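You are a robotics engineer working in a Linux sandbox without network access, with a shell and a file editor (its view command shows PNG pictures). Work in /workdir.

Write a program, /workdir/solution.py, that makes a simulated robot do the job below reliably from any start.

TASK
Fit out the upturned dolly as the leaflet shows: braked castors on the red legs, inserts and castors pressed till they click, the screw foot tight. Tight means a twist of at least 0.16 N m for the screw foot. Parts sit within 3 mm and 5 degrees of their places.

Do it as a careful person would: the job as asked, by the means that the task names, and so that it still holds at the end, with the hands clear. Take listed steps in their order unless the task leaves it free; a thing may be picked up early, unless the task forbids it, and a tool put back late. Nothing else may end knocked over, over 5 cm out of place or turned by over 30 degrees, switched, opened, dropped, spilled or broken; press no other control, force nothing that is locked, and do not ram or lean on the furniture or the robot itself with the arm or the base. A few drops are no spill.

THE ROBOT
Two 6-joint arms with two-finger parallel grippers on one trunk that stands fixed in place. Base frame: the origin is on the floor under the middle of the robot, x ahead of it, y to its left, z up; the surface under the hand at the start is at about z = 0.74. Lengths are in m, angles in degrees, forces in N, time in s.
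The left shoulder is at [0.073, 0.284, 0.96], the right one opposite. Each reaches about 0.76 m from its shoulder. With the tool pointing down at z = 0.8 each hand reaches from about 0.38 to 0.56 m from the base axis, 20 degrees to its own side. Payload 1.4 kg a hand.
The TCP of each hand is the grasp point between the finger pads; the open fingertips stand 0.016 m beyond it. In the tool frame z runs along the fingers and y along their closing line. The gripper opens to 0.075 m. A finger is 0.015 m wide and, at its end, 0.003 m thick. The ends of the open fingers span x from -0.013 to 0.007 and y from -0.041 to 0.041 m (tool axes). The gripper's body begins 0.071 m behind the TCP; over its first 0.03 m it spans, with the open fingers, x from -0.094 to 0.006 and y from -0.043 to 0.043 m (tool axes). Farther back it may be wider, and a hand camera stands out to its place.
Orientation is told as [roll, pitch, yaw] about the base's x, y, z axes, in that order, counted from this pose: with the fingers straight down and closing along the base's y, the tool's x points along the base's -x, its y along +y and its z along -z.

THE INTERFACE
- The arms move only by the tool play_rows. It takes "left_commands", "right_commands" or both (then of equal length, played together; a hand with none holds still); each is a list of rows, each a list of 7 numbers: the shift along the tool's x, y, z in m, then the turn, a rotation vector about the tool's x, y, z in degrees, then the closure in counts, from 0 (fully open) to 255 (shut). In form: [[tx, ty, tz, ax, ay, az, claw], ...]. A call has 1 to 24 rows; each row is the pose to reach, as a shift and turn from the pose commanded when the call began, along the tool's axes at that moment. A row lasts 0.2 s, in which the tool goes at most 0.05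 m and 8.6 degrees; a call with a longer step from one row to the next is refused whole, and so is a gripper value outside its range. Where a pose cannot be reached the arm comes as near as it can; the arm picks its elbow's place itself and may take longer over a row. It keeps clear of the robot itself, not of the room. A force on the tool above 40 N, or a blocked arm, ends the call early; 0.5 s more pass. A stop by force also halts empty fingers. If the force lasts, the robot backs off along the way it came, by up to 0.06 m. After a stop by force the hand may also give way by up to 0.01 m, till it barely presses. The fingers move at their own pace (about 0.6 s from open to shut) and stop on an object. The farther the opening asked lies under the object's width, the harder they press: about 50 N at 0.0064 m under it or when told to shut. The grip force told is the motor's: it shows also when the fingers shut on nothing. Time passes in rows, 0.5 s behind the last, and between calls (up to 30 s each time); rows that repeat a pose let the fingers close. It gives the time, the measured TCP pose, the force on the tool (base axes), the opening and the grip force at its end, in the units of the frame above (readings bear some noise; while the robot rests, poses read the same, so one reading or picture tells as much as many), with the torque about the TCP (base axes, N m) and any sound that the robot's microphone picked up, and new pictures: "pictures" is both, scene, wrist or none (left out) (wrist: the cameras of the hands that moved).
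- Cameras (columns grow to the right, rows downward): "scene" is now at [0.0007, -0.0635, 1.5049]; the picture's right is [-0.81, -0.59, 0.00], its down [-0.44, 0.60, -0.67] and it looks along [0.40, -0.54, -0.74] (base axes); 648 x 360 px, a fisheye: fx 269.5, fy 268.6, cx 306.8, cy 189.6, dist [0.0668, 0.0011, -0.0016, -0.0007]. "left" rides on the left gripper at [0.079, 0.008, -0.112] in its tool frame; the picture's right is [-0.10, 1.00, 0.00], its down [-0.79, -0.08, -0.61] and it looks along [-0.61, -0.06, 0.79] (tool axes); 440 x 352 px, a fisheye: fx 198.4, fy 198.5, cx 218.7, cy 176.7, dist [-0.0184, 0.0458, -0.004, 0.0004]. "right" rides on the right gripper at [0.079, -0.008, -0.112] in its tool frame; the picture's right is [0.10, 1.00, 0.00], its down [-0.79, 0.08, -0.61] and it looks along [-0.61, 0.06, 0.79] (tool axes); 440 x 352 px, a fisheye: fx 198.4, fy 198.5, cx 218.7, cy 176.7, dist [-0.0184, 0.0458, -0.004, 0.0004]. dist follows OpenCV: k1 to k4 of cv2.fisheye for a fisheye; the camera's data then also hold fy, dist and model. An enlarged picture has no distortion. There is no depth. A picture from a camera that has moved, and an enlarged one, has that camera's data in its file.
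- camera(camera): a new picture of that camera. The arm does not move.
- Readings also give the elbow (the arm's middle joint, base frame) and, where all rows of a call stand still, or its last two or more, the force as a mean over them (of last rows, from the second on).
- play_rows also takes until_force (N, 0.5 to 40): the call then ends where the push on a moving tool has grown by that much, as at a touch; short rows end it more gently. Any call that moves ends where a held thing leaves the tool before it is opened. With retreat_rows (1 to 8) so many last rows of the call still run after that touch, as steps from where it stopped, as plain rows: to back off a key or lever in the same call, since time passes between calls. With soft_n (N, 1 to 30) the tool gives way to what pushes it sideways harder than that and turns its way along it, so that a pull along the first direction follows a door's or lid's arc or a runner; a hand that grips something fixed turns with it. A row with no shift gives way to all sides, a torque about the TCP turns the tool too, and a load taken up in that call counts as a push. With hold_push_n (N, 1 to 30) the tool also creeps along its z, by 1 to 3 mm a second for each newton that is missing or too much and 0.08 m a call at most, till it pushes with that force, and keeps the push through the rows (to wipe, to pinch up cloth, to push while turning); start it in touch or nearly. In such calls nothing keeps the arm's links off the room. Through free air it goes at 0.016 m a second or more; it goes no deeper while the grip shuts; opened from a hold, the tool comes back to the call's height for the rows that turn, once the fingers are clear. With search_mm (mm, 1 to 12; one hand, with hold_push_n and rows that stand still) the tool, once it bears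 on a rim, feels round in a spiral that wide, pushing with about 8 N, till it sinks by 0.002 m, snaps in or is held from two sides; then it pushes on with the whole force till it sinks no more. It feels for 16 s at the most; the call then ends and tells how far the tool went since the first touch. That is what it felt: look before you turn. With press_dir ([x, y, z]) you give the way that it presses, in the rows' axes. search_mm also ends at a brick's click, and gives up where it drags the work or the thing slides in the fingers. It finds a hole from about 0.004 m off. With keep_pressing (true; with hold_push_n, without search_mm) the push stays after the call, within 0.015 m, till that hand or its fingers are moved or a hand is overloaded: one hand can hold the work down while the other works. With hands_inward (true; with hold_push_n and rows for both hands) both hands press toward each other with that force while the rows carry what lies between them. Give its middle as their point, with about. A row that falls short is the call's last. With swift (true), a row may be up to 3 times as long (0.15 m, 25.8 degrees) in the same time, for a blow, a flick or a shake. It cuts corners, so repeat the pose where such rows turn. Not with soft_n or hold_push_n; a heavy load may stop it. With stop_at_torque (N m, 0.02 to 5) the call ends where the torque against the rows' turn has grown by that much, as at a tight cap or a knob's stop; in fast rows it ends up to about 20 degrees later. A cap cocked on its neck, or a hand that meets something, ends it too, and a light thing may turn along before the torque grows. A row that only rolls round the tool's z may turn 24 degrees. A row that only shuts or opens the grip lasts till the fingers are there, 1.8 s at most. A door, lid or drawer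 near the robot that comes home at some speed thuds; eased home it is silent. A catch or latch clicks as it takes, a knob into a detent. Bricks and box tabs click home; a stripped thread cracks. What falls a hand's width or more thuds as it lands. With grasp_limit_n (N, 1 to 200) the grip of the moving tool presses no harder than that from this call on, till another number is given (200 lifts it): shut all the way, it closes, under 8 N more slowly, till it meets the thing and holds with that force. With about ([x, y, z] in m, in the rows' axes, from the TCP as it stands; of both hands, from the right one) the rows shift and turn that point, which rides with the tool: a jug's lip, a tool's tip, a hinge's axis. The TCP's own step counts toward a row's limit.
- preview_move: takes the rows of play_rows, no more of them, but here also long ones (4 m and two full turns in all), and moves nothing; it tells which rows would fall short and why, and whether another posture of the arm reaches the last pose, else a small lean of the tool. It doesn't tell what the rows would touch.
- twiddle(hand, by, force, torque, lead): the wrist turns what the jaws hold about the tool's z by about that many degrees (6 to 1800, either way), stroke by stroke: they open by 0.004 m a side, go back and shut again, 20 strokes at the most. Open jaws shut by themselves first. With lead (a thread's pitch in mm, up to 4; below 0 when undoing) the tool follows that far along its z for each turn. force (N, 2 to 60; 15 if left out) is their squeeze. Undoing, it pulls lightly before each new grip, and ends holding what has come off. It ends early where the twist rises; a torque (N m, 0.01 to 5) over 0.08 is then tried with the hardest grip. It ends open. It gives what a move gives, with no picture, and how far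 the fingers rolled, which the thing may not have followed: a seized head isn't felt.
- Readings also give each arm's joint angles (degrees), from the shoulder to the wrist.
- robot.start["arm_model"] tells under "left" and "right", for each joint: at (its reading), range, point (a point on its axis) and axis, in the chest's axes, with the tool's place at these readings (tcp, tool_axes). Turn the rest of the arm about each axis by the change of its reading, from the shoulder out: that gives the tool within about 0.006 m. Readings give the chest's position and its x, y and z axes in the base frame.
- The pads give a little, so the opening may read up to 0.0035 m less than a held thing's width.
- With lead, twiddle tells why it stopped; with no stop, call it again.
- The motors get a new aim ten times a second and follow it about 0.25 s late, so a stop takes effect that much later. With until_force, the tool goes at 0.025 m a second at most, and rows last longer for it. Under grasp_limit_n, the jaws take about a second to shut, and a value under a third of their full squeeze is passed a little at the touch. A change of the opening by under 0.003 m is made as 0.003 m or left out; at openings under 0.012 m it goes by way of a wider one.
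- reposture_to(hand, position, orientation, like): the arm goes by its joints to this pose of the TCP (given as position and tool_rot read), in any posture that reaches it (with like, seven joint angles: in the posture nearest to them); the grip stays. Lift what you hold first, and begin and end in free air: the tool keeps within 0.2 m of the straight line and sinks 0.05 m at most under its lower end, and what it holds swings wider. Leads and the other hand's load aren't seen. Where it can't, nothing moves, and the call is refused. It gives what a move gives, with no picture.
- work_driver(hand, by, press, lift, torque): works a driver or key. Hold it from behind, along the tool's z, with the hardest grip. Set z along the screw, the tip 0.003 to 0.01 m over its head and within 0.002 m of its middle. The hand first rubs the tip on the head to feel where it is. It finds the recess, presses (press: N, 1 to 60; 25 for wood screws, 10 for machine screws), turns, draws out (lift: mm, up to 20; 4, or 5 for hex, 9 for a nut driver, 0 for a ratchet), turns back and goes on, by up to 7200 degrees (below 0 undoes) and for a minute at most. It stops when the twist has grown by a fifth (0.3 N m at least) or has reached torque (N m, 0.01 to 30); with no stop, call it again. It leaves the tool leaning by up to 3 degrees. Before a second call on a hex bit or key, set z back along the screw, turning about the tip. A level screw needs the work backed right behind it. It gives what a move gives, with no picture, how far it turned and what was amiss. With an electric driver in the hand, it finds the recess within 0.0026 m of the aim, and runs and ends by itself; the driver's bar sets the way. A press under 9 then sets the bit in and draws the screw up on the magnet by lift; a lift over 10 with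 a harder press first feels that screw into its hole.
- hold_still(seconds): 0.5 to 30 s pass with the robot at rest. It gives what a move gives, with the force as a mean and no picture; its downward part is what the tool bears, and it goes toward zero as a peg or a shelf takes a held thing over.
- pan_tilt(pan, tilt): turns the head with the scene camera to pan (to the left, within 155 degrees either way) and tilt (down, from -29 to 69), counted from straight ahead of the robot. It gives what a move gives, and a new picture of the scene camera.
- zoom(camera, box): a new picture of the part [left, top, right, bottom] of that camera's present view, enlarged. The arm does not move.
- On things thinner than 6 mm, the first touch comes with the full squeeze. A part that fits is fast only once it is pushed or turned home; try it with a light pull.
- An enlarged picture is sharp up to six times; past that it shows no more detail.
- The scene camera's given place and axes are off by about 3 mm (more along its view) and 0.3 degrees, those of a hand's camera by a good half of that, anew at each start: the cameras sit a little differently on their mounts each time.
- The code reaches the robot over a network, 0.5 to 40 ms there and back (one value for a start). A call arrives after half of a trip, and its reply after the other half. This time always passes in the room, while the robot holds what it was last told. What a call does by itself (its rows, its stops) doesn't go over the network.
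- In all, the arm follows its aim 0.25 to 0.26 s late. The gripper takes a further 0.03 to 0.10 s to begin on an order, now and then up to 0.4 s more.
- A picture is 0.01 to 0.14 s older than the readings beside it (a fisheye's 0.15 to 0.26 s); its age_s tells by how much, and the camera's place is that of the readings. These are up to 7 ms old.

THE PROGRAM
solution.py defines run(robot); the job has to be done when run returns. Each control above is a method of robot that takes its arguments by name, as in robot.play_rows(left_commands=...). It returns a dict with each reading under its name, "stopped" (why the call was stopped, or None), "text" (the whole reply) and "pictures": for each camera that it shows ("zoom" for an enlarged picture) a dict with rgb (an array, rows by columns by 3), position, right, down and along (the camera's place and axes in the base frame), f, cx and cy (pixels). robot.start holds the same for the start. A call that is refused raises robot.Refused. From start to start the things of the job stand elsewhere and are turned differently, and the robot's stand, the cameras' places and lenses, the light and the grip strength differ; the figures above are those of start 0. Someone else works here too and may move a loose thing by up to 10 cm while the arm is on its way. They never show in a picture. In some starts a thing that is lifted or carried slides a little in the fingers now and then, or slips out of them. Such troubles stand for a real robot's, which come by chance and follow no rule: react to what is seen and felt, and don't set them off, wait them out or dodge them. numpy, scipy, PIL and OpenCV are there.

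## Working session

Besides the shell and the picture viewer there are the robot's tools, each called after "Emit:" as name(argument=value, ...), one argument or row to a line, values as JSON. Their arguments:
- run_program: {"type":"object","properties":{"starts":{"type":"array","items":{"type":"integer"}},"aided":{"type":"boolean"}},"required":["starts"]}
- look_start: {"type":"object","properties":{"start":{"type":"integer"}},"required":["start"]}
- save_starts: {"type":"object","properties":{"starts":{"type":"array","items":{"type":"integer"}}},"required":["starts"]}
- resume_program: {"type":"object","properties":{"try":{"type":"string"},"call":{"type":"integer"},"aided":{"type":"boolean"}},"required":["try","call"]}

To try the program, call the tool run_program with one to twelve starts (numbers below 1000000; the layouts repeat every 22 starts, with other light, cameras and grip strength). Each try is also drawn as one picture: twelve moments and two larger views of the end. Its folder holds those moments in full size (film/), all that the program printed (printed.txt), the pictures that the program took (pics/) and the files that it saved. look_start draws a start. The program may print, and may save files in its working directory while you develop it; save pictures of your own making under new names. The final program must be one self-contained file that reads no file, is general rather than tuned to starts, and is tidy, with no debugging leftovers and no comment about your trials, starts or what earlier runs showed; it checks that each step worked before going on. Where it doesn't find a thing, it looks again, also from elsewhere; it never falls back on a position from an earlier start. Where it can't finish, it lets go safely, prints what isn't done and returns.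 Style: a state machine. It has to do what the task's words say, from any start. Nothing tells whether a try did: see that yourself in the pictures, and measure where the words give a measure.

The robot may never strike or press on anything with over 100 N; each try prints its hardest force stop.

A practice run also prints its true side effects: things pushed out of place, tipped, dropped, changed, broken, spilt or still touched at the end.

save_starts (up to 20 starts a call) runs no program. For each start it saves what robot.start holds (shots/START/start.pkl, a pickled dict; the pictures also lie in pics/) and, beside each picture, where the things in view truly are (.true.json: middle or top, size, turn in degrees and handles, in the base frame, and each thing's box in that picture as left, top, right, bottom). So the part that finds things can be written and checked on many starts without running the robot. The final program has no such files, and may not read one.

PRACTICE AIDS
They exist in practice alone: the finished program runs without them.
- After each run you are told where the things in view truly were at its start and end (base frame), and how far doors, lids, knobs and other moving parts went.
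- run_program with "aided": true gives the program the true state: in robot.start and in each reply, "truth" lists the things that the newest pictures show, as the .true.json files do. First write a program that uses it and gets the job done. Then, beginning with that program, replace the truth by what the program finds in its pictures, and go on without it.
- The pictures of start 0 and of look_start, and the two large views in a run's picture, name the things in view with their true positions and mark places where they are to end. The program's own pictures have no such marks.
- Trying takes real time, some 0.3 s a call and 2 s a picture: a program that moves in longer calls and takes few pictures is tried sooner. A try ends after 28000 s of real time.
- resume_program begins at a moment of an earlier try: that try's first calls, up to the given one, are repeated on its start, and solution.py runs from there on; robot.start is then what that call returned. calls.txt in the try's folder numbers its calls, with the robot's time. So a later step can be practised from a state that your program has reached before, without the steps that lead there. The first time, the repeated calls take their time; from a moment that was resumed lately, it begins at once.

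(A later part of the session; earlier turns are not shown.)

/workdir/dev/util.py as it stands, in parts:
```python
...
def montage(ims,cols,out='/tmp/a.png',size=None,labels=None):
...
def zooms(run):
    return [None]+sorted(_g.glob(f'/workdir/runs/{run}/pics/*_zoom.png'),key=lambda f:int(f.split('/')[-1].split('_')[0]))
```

```bash
cd /workdir/dev; rm -f /tmp/a.png; python - <<'E'
from util import *
ims=[(255*(np.array(Image.open(zooms(r)[n]).convert('RGB'))/255.)**.7).astype(np.uint8) for r,n in (('039_start7',110),('039_start7',123),('039_start7',124),('039_start4',16),('039_start4',17),('039_start4',88))]
montage(ims,3,size=500)
E
grep -n "leg insert \[ 0.2[67]" ../runs/039_start7/log.txt | head; grep "^LOOK\|DROP\|parts #.*\[0, 0, 0, [01], [1-4]" ../runs/039_start7/log.txt | cut -c1-120 | head -30
```

```text
121:   reloc #34 leg insert [ 0.27 -0.68] 131/0.68 x4 [ 0.9 -1.3 -2.   1. ]
205:   reloc #76 leg insert [ 0.27 -0.68] 132/0.68 x4 [ 1.7 -0.4 -1.8  0.8]
255:   reloc #100 leg insert [ 0.27 -0.68] 133/0.69 x4 [ 0.9 -1.5 -1.7  0.9]
   parts #10 missing [0, 0, 0, 0, 4, 4]
LOOK t=84 call=25 bumper ring[0.31 0.01] -> blue corner 1 cost 0 lean 0
>>> DROP bumper ring [ 0.32 -0.07  0.86]
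LOOK t=128 call=42 bumper ring[0.4  0.03] -> blue corner 1 cost 1 lean 1
LOOK t=189 call=68 bumper ring[ 0.23 -0.02] -> blue corner 2 cost 6 lean 0
>>> DROP bumper ring [ 0.47 -0.19  0.88]
LOOK t=224 call=85 bumper ring[ 0.46 -0.19] -> blue corner 2 cost 9 lean 0
LOOK t=286 call=111 bumper ring[0.53 0.04] -> [0.3  0.02] cost 100 lean 30
LOOK t=331 call=126 bumper ring[0.3  0.01] -> red corner 1 cost 0 lean 0
>>> DROP bumper ring [ 0.32 -0.54  0.86]
   parts #31 missing [0, 0, 0, 0, 1, 0]
   parts #32 missing [0, 0, 0, 0, 1, 0]
   parts #33 missing [0, 0, 0, 0, 1, 0]
   parts #34 missing [0, 0, 0, 0, 1, 0]
   parts #35 missing [0, 0, 0, 0, 1, 0]
   parts #36 missing [0, 0, 0, 0, 1, 0]
   parts #37 missing [0, 0, 0, 0, 1, 0]
   parts #38 missing [0, 0, 0, 0, 1, 0]
   parts #39 missing [0, 0, 0, 0, 1, 0]
   parts #40 missing [0, 0, 0, 0, 1, 0]
   parts #43 missing [0, 0, 0, 0, 1, 0]
   parts #43 missing [0, 0, 0, 0, 1, 0]
   parts #44 missing [0, 0, 0, 0, 1, 0]
   parts #45 missing [0, 0, 0, 0, 1, 0]
   parts #46 missing [0, 0, 0, 0, 1, 0]
   parts #47 missing [0, 0, 0, 0, 1, 0]
   parts #48 missing [0, 0, 0, 0, 1, 0]
   parts #49 missing [0, 0, 0, 0, 1, 0]
   parts #50 missing [0, 0, 0, 0, 1, 0]
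   parts #51 missing [0, 0, 0, 0, 1, 0]
```

View /tmp/a.png

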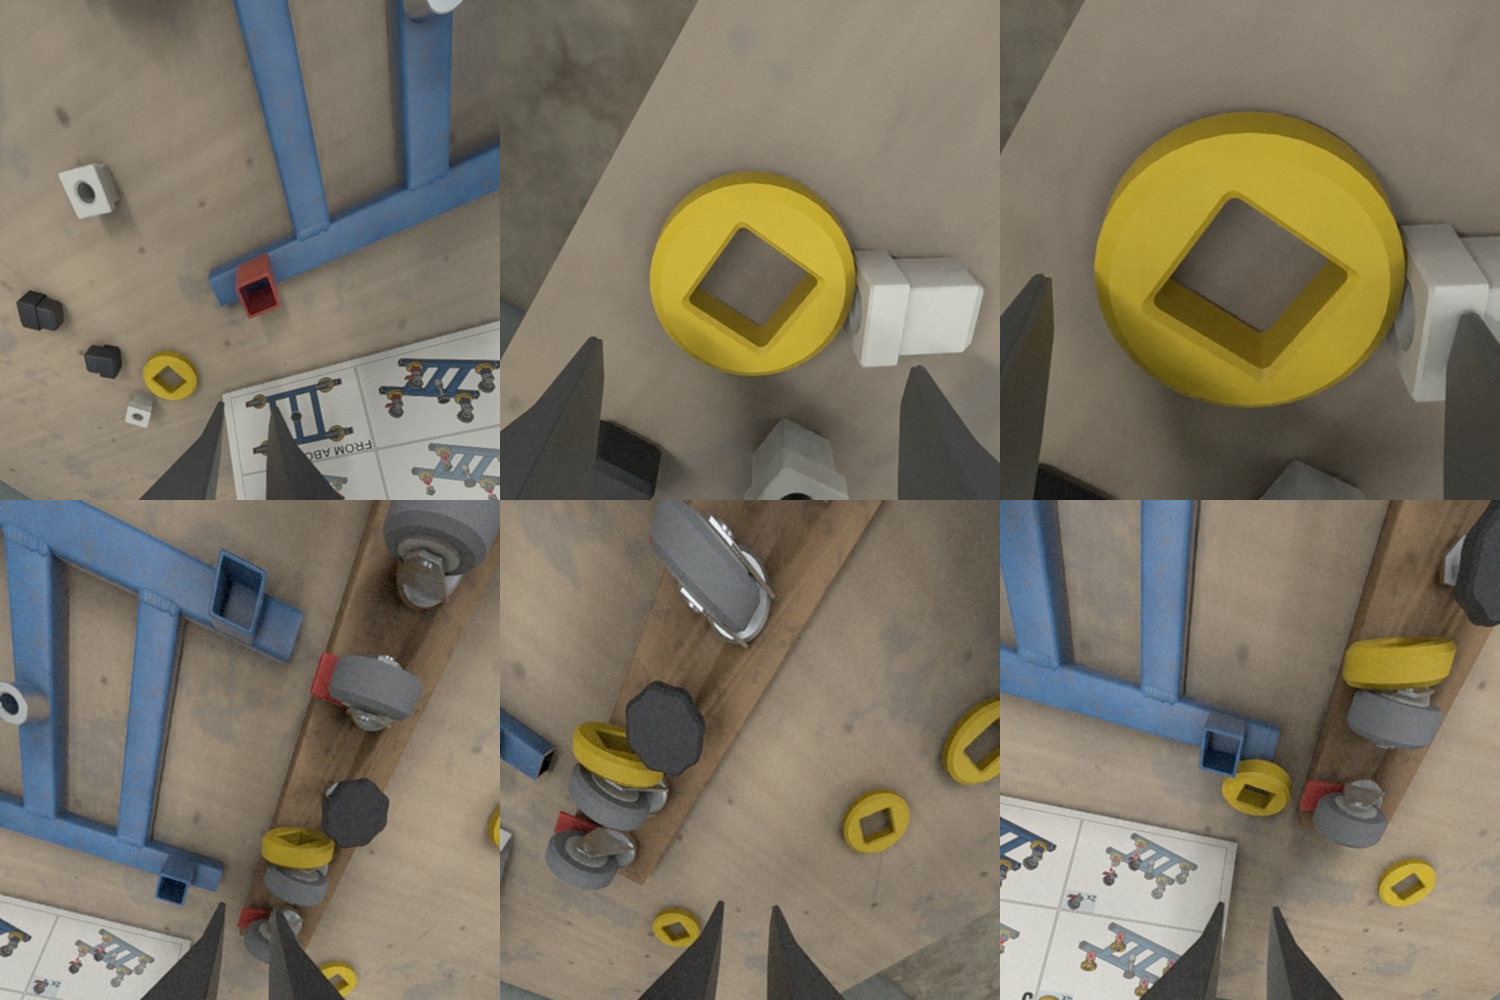

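```bash
cd /workdir; ls; ls dev dev/src 2>/dev/null | head -120; wc -l dev/src/* 2>/dev/null || wc -l src/*; cat dev/build.sh
```

```text
__pycache__
dev
pics
runs
shots
solution.py
src
start0
dev:
build.sh
chk.py
dv.py
e1.py
e2.py
ed.py
g1.py
h1.py
h2.py
k1.py
k2.py
k3.py
lay.py
lib0.py
lib1.py
log.py
m1.py
m10.py
m11.py
m2.py
m3.py
m4.py
m5.py
m6.py
m7.py
m8.py
m9.py
n1.py
n10.py
n11.py
n2.py
n3.py
n4.py
n5.py
n6.py
n7.py
n8.py
n9.py
old
p1.py
p2.py
q1.py
q2.py
q3.py
q4.py
q5.py
q6.py
r1.py
r2.py
r3.py
r4.py
r5.py
r6.py
r7.py
r8.py
r9.py
rp.py
s1.py
s2.py
s3.py
s4.py
sh2.py
show.py
t1.py
t10.py
t11.py
t12.py
t13.py
t14.py
t15.py
t16.py
t17.py
t18.py
t2.py
t20.py
t21.py
t3.py
t4.py
t5.py
t6.py
t7.py
t8.py
t9.py
tab.py
u1.py
u2.py
u3.py
u4.py
u5.py
u6.py
util.py
x_drop.py
x_k.py
x_probe.py
x_ring.py
z1.py
    88 src/a_geometry.py
   354 src/b_vision.py
   205 src/c_arm.py
   246 src/d_things.py
    92 src/e_space.py
   163 src/f_find.py
   213 src/g_hand.py
   257 src/h_plan.py
   172 src/i_eyes.py
   469 src/j_job.py
  2259 total
#!/bin/sh
cd /workdir; cat src/[a-y]_*.py > solution.py; for f in "$@"; do cat dev/$f >> solution.py; done; python -m py_compile solution.py && wc -l solution.py
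```

```bash
cd /workdir; cat src/a_geometry.py src/b_vision.py
```

```text
import copy
import enum
import functools
import itertools

import cv2
import numpy as np
from scipy.ndimage import maximum_filter, maximum_filter1d
from scipy.spatial import ConvexHull
from scipy.spatial.transform import Rotation

MM = 0.001
DEG = np.pi / 180
X, Y, Z = np.eye(3)
TABLE = 0.74


# ---------------------------------------------------------------- rigid poses (4 x 4 matrices)

def pose(position=(0, 0, 0), axes=None):
    T = np.eye(4)
    T[:3, 3] = position
    if axes is not None:
        T[:3, :3] = axes
    return T


def shift(x=0.0, y=0.0, z=0.0):
    return pose((x, y, z))


def turn(axis, degrees):
    return pose(axes=cv2.Rodrigues(np.asarray(axis, float) * degrees * DEG)[0])


def inverse(T):
    return pose(-T[:3, :3].T @ T[:3, 3], T[:3, :3].T)


def carry(T, points):
    return np.asarray(points) @ T[:3, :3].T + T[:3, 3]


def to_pose(step):
    """The pose of a six-vector: a shift, then a rotation vector in radians."""
    return pose(step[:3], cv2.Rodrigues(np.array(step[3:], float))[0])


def to_step(T):
    return np.r_[T[:3, 3], Rotation.from_matrix(T[:3, :3]).as_rotvec()]


def adjoint(T):
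    """Turns a small step in T's frame into the same motion as a step in the outer frame."""
    axes = T[:3, :3]
    return np.block([[axes, np.cross(T[:3, 3], axes.T).T], [np.zeros((3, 3)), axes]])


def apart(A, B):
    """Distance (m) and angle (degrees) between two poses."""
    step = to_step(inverse(A) @ B)
    return np.linalg.norm(step[:3]), np.linalg.norm(step[3:]) / DEG


def heading(T):
    return np.arctan2(T[1, 0], T[0, 0]) / DEG


def wrap(angle, period=360.0):
    return (angle + period / 2) % period - period / 2


def unit(v):
    return v / np.maximum(np.linalg.norm(v, axis=-1, keepdims=True), 1e-12)


def dot(a, b):
    return np.einsum("...i,...i->...", a, b)


def squared(axes):
    u, _, v = np.linalg.svd(axes)
    return u @ v


def belief(mm, degrees):
    """Information matrix of a pose that is known to so many millimetres and degrees, axis by axis."""
    return np.diag(np.r_[np.broadcast_to(mm, 3) * MM, np.broadcast_to(degrees, 3) * DEG] ** -2.0)


# ---------------------------------------------------------------- pictures and the fitting of shapes

FISHEYE_SHIFT = 0.33    # pixels by which a fisheye picture lies off its enlargements


def camera_pose(picture):
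    return pose(picture["position"], squared(np.column_stack([picture[k] for k in ("right", "down", "along")])))


class View:
    """A picture with its lens and the pose of its camera."""

    def __init__(self, picture, camera=None):
        self.rgb = np.ascontiguousarray(picture["rgb"])
        self.focal = np.array([picture["f"], picture.get("fy", picture["f"])], float)
        self.centre = np.array([picture["cx"], picture["cy"]], float)
        self.bend = np.array(picture["dist"], float) if picture.get("dist") is not None else None
        if self.bend is not None:
            self.centre -= FISHEYE_SHIFT
        self.camera = camera_pose(picture) if camera is None else camera
        self.size = np.array(self.rgb.shape[1::-1])
        self.levels = {}

    def taken_from(self, camera):
        other = copy.copy(self)
        other.camera = camera
        return other

    def _stretch(self, angle):
        a, k = angle * angle, self.bend
        return 1 + a * (k[0] + a * (k[1] + a * (k[2] + a * k[3])))

    def pixels(self, points):
        local = (points - self.camera[:3, 3]) @ self.camera[:3, :3]
        if self.bend is None:
            scale = 1 / np.maximum(local[..., 2], 1e-4)
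        else:
            radius = np.maximum(np.hypot(local[..., 0], local[..., 1]), 1e-9)
            angle = np.arctan2(radius, local[..., 2])
            scale = angle * self._stretch(np.minimum(angle, 1.4)) / radius
        return self.centre + self.focal * local[..., :2] * scale[..., None]

    def rays(self, pixels):
        flat = (np.asarray(pixels, float) - self.centre) / self.focal
        radius = np.maximum(np.linalg.norm(flat, axis=-1, keepdims=True), 1e-9)
        angle = np.arctan(radius)
        if self.bend is not None:
            for _ in range(8):
                angle = radius / self._stretch(angle)
        return np.concatenate([flat / radius * np.sin(angle), np.cos(angle)], -1) @ self.camera[:3, :3].T

    def at_height(self, pixels, z):
        rays, eye = self.rays(pixels), self.camera[:3, 3]
        return eye + rays * (z - eye[2]) / np.minimum(rays[..., 2:], -1e-3)

    def shows(self, pixels, border=3):
        inside = np.all((pixels >= border) & (pixels <= self.size - 1 - border), axis=-1)
        if self.bend is not None:
            inside &= np.linalg.norm((pixels - self.centre) / self.focal, axis=-1) < 1.1
        return inside

    def sample(self, pixels, blur):
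        """Colours between the pixels of the smoothed picture."""
        if blur not in self.levels:
            self.levels[blur] = cv2.GaussianBlur(self.rgb.astype(np.float32), (0, 0), blur)
        pixels = pixels.astype(np.float32)
        return cv2.remap(self.levels[blur], pixels[..., 0], pixels[..., 1], cv2.INTER_LINEAR,
                         borderMode=cv2.BORDER_REPLICATE)


# How the logarithms of red, green and blue differ from their surroundings; last, the worth of any difference.
TINTS = {"blue": (-0.5, 0.0, 0.5, 0), "red": (0.55, -0.55, 0.0, 0), "yellow": (0.2, 0.25, -0.45, 0),
         "black": (-0.3, -0.2, -0.1, 0), "white": (-0.6, 0.2, 0.6, 0.5), "grey": (-0.6, 0.0, 0.6, 0.25),
         "light": (0.2, 0.2, 0.2, 0), "wood": (1.5, -0.6, -1.1, 0), "paper": (-0.3, 0.2, 0.9, 0),
         "steel": (0, 0, 0, 0.4), None: (0, 0, 0, 0)}


class Solid:
    """A convex body, less an optional convex hole."""

    def __init__(self, corners, tint=None, hole=None, grow=0.0):
        self.corners, self.tint, self.hole, self.grow = np.asarray(corners, float), tint, hole, grow
        self.planes = np.unique(ConvexHull(self.corners).equations.round(6), axis=0)

    def moved(self, T, grow=None):
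        other = Solid.__new__(Solid)
        other.corners, other.tint = carry(T, self.corners), self.tint
        other.planes, other.grow = self.planes @ inverse(T), self.grow if grow is None else grow
        other.hole = self.hole and self.hole.moved(T)
        return other

    def span(self, eye, rays):
        """Where rays enter and leave, in units of the rays."""
        slope = rays @ self.planes[:, :3].T
        slope[np.abs(slope) < 1e-12] = 1e-12
        t = -(self.planes[:, :3] @ eye + self.planes[:, 3] - self.grow) / slope
        return np.where(slope < 0, t, -np.inf).max(1), np.where(slope > 0, t, np.inf).min(1)

    def first_hit(self, eye, rays):
        enter, leave = self.span(eye, rays)
        if self.hole is not None:
            start, end = self.hole.span(eye, rays)
            enter = np.where((start <= enter) & (enter < end), end, enter)
        return np.where((enter < leave) & (enter > 0), enter, np.inf)

    def distance(self, points):
        """A lower bound of the points' distance, negative inside."""
        return (points @ self.planes[:, :3].T + self.planes[:, 3]).max(-1)


def section(half, radius, spacing):
    """Points, outward normals and tangents round a rectangle with rounded corners."""
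    core = np.broadcast_to(half, 2) - radius
    points, normals = [], []
    for k, sign in enumerate(((1, 1), (-1, 1), (-1, -1), (1, -1))):
        corner = core * sign
        count = int(round(radius * np.pi / 2 / spacing))
        for angle in (k + (np.arange(count) + 0.5) / max(count, 1)) * np.pi / 2:
            normals.append((np.cos(angle), np.sin(angle)))
            points.append(corner + radius * np.array(normals[-1]))
        normal = np.array([np.cos((k + 1) * np.pi / 2), np.sin((k + 1) * np.pi / 2)])
        along = np.array([-normal[1], normal[0]])
        length = 2 * core[k % 2]
        count = int(round(length / spacing))
        for s in (np.arange(count) + 0.5) / max(count, 1):
            normals.append(normal)
            points.append(corner + radius * normal + along * length * s)
    points, normals = (np.pad(np.array(a), ((0, 0), (0, 1))) for a in (points, normals))
    return points, normals, np.cross(Z, normals)


def prism(rings):
    """Corners of a body with the given (z, half width, corner radius) sections."""
    corners = []
    for z, half, radius in rings:
        count = 4 if radius > 4 * MM else 1
        for k, sign in enumerate(((1, 1), (-1, 1), (-1, -1), (1, -1))):
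            for angle in (k + np.arange(count + 1) / count) * np.pi / 2:
                corner = (np.broadcast_to(half, 2) - radius) * sign
                corners.append((corner[0] + radius * np.cos(angle), corner[1] + radius * np.sin(angle), z))
    return np.array(corners)


class Shape:
    """A rigid thing as the camera sees it: convex solids, and points along its edges.

    An edge point has a tangent, the normals of the two faces that meet there, a rounding radius, the tint
    of its outline, and the tint of its first face against the second where both are seen."""

    def __init__(self, spacing=2 * MM, gloss=0.0):
        self.spacing, self.solids, self.rows, self.tints = spacing, [], [], []
        self.gloss = gloss    # sine of the glancing angle under which a face mirrors the table and loses its colour

    def edge(self, T, points, tangents, first, second, radius, tint, crease=None):
        n = len(points)
        vectors = [np.broadcast_to(v, (n, 3)) @ T[:3, :3].T for v in (tangents, first, second)]
        keys = [np.broadcast_to(TINTS[name], (n, 4)) for name in (tint, crease)]
        self.rows.append(np.column_stack([carry(T, points), *vectors, *keys, np.full(n, radius)]))
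        self.tints += [tint] * n

    def line(self, T, a, b, first, second, radius, tint, crease=None):
        a, b = np.asarray(a, float), np.asarray(b, float)
        count = max(1, int(round(np.linalg.norm(b - a) / self.spacing)))
        points = a + (b - a) * (np.arange(count)[:, None] + 0.5) / count
        self.edge(T, points, unit(b - a), first, second, radius, tint, crease)

    def body(self, T, profile, tint, ends=(True, True), soft=0.0, hole=None, creases=None):
        """A convex body along z through (z, half width, corner radius) sections, its rims rounded by soft.

        creases gives a tint for the sections whose rim shows against the body itself."""
        self.solids.append(Solid(prism(profile), tint, hole and Solid(prism(hole)), -0.35 * MM).moved(T))
        slopes = [unit(np.array([b[0] - a[0], np.mean(a[1]) - np.mean(b[1])]))
                  for a, b in zip(profile, profile[1:])]
        slopes = [np.array([0.0, -1.0])] + slopes + [np.array([0.0, 1.0])]
        for k, (z, half, radius) in enumerate(profile):
            last = k == len(profile) - 1
            if (k == 0 and not ends[0]) or (last and not ends[1]):
                continue
            points, normals, tangents = section(half, radius, self.spacing)
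            lower, upper = (normals * s[0] + Z * s[1] for s in slopes[k:k + 2])
            core = points + Z * z - soft * (lower + upper) / (1 + dot(lower, upper))[:, None]
            self.edge(T, core, tangents, upper, lower, soft, tint, (creases or {}).get(k))
        for (z0, half, radius), (z1, other, _) in zip(profile, profile[1:]):
            if np.allclose(half, other):
                for sx, sy in itertools.product((-1, 1), repeat=2):
                    x, y = (np.broadcast_to(half, 2) - radius) * (sx, sy)
                    self.line(T, (x, y, z0), (x, y, z1), sx * X, sy * Y, radius, tint)
        return self

    def plate(self, T, corners, thickness, tint):
        """A flat convex polygon (corners anticlockwise in x and y) from z = 0 to its thickness."""
        corners = np.pad(np.asarray(corners, float), ((0, 0), (0, 1)))
        self.solids.append(Solid(np.r_[corners, corners + Z * thickness], None, None, -0.2 * MM).moved(T))
        for a, b in zip(corners, np.roll(corners, -1, 0)):
            for z, face in ((0.0, -Z), (thickness, Z)):
                self.line(T, a + Z * z, b + Z * z, face, unit(np.cross(b - a, Z)), 0.0, tint)
        return self

    def mouth(self, T, half, radius, tint, crease, flare=0.0):
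        """The rim of a hole that opens toward z; flare is the slope of the face round it."""
        points, normals, tangents = section(half, radius, self.spacing)
        self.edge(T, points, tangents, unit(Z - flare * normals), -normals, 0.0, tint, crease)
        return self

    def squashed(self, direction, ratio):
        """The shape with its extent along a direction changed by a ratio."""
        other, A = copy.copy(self), np.eye(3) + (ratio - 1) * np.outer(direction, direction)
        other.rows = [np.column_stack([rows[:, :3] @ A, rows[:, 3:]]) for rows in self.rows]
        other.solids = [Solid(s.corners @ A, s.tint, s.hole and Solid(s.hole.corners @ A), s.grow) for s in self.solids]
        return other

    def outline(self, T, view, blockers):
        """The edge points that a view shows of the shape at pose T, in the shape's frame.

        Gives the points, their pixels, the directions across the edges in the picture and the tints."""
        if len(self.rows) > 1:
            self.rows = [np.vstack(self.rows)]
        rows = self.rows[0]
        back = inverse(T)
        eye = carry(back, view.camera[:3, 3])
        core, tangent, first, second = (rows[:, k:k + 3] for k in (0, 3, 6, 9))
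        radius = rows[:, 20:]
        sight = eye - core
        facing = dot(first, sight) > radius[:, 0], dot(second, sight) > radius[:, 0]
        creased = facing[0] & facing[1] & rows[:, 16:20].any(1)
        across = sight - tangent * dot(sight, tangent)[:, None]
        lean = radius / np.maximum(np.linalg.norm(across, axis=1, keepdims=True), 1e-6)
        out = unit(np.cross(tangent, sight))
        out *= np.sign(dot(out, np.where(creased[:, None], second - first, first + second)))[:, None]
        normal = np.where(creased[:, None], unit(first + second),
                          out * np.sqrt(np.maximum(1 - lean ** 2, 0)) + unit(across) * lean)
        points = core + radius * normal
        pixels = view.pixels(carry(T, points))
        steep = np.abs(dot(tangent, unit(sight))) < 0.97
        plain = np.maximum(dot(first, unit(sight)), dot(second, unit(sight))) >= self.gloss
        keep = np.flatnonzero(((facing[0] != facing[1]) | creased) & steep & plain & view.shows(pixels))
        points, pixels, out, tangent, creased = (a[keep] for a in (points, pixels, out, tangent, creased))
        tints = np.array(self.tints, object)[keep]
        keys = np.where(creased[:, None], rows[keep, 16:20], rows[keep, 12:16])
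        seen = np.ones(len(keep), bool)
        rays, beside = points - eye, points + out * 0.8 * MM - eye
        for solid in self.solids + [s.moved(back) for s in blockers]:
            seen &= solid.first_hit(eye, rays) > 0.997
            if solid.tint is not None:
                alike = np.flatnonzero((tints == solid.tint) & ~creased & seen)
                seen[alike] = np.isinf(solid.first_hit(eye, beside[alike]))
        points, pixels, out, tangent, keys = (a[seen] for a in (points, pixels, out, tangent, keys))
        along = unit(view.pixels(carry(T, points + tangent * 1e-4)) - pixels)
        normals = along[:, ::-1] * (1, -1)
        normals *= np.sign(dot(normals, view.pixels(carry(T, points + out * 1e-4)) - pixels))[:, None]
        return points, pixels, normals, keys


def edge_profiles(view, pixels, normals, keys, reach):
    """Contrast of the expected tint across each edge point, within reach pixels."""
    stride = 0.5 if reach <= 5 else 1.0 if reach <= 14 else 2.0
    blur = 0.6 if reach <= 5 else stride
    pad = 3 if stride < 1 else 2
    count = int(np.ceil(reach / stride))
    offsets = np.arange(-count - pad, count + pad + 1) * stride
    grid = pixels[:, None] + offsets[:, None] * normals[:, None]
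    side = 1.5 * (normals[:, ::-1] * (1, -1))[:, None]
    colours = sum(view.sample(grid + k * side, blur) for k in (-1, 0, 1)) / 3
    tone = np.log(colours + 6.0)
    change = tone[:, :-2 * pad] - tone[:, 2 * pad:]
    contrast = dot(change, keys[:, None, :3]) + keys[:, 3:] * np.linalg.norm(change, axis=-1)
    return offsets[pad:-pad], np.where(view.shows(grid[:, pad:-pad], 1), contrast, 0.0), colours


def find_edges(view, pixels, normals, keys, reach):
    """Offset in pixels and strength (0 to 1) of the likeliest edge near each point."""
    offsets, contrast, colours = edge_profiles(view, pixels, normals, keys, reach)
    peak = np.zeros(contrast.shape, bool)
    peak[:, 1:-1] = (contrast[:, 1:-1] >= contrast[:, :-2]) & (contrast[:, 1:-1] > contrast[:, 2:])
    strength = np.clip((contrast - 0.04) / 0.16, 0, 1) * peak
    best = np.argmax(strength * (contrast + 0.1) * np.exp(-0.7 * (offsets / reach) ** 2), axis=1)
    rows = np.arange(len(best))
    pad = (colours.shape[1] - len(offsets)) // 2
    window = colours[rows[:, None], best[:, None] + np.arange(2 * pad + 1)]
    fall = np.maximum(-np.diff(dot(window, (window[:, 0] - window[:, -1])[:, None]), axis=1), 0) ** 2 + 1e-9
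    middle = fall @ (np.arange(2 * pad) - pad + 0.5) / fall.sum(1)
    return offsets[best] + middle * (offsets[1] - offsets[0]), strength[rows, best]


class Fit:
    """The outcome of a fit: pose, its information matrix, and how much of the outline was found."""

    def __init__(self, T, information, found, expected):
        self.T, self.information, self.found, self.expected = T, information, found, expected
        self.share = found / max(expected, 1)

    def good(self, share=0.55, found=25):
        return self.share >= share and self.found >= found

    def worth(self):
        return self.share * min(self.found, 60)


def edge_system(shape, T, view, blockers, reach):
    """Edge offsets in pixels, their strengths and their derivatives by a step of the shape."""
    points, pixels, normals, keys = shape.outline(T, view, blockers)
    if len(points) == 0:
        return np.zeros(0), np.zeros(0), np.zeros((0, 6)), np.zeros(0)
    world = carry(T, points)
    slope = np.column_stack([dot(view.pixels(world + 1e-5 * T[:3, k]) - pixels, normals) / 1e-5
                             for k in range(3)])
    scale = np.linalg.norm(slope, axis=1) * MM
    offsets, strength = find_edges(view, pixels, normals, keys, max(2.5, reach * np.median(scale)))
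    return offsets, strength, np.column_stack([slope, np.cross(points, slope)]), scale


def fit_shape(shape, guess, views, prior, reaches=(4, 2, 1, 0.6), blockers=(), start=None):
    """Pose of a shape from its edges in some views; reaches are the shrinking search widths in mm."""
    T = guess if start is None else start
    for reach in reaches:
        parts = [edge_system(shape, T, view, blockers, reach) for view in views]
        offsets, strength, slopes, scale = (np.concatenate(a) for a in zip(*parts))
        noise = np.hypot(0.3, 0.12 * scale)
        width = np.maximum(0.4 * reach * scale, 2.0 * noise)
        pull = to_step(inverse(T) @ guess)
        step = np.zeros(6)
        for k in range(6):
            misses = offsets - slopes @ step
            weights = strength / (1 + (misses / width / (2 if k == 0 else 1)) ** 2) ** 2 / (8 * noise ** 2)
            information = slopes.T @ (slopes * weights[:, None])
            step = np.linalg.solve(information + prior, slopes.T @ (weights * offsets) + prior @ pull)
        T = T @ to_pose(step)
    misses = np.abs(offsets - slopes @ step)
    hits = (strength > 0.3) & (misses < np.maximum(1.0, 0.4 * scale))
    return Fit(T, information, int(hits.sum()), len(hits))


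def slide_to_match(shape, T, view, blockers, reach, slack=0.0):
    """The swing about the camera (up to reach mm at the shape) that best lays the shape on the picture.

    Gives how well it then matches, with edges counted up to slack mm away, and the swung pose."""
    points, pixels, normals, keys = shape.outline(T, view, blockers)
    if len(points) < 10:
        return 0.0, T
    middle, eye = pixels.mean(0), view.camera[:3, 3]
    scale = MM / np.linalg.norm(np.diff(view.rays([middle, middle + 0.707]), axis=0))
    scale /= np.linalg.norm(carry(T, points.mean(0)) - eye)
    reach *= scale
    offsets, contrast, _ = edge_profiles(view, pixels, normals, keys, 1.42 * reach)
    stride = offsets[1] - offsets[0]
    strength = maximum_filter1d(np.clip(contrast / 0.3, 0, 1), 1 + 2 * int(slack * scale / stride), axis=1)
    line = np.linspace(-reach, reach, min(2 * int(reach / stride) + 1, 41))
    moves = np.stack(np.meshgrid(line, line), -1).reshape(-1, 2)
    index = np.clip(np.rint((normals @ moves.T - offsets[0]) / stride).astype(int), 0, len(offsets) - 1)
    score = np.take_along_axis(strength, index, 1).sum(0) * (1 - 0.05 * dot(moves, moves) / reach ** 2)
    a, b = view.rays([middle, middle + moves[score.argmax()]])
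    return score.max() / (len(points) + 10), pose(eye) @ to_pose(np.r_[0, 0, 0, np.cross(a, b)]) @ pose(-eye) @ T
```

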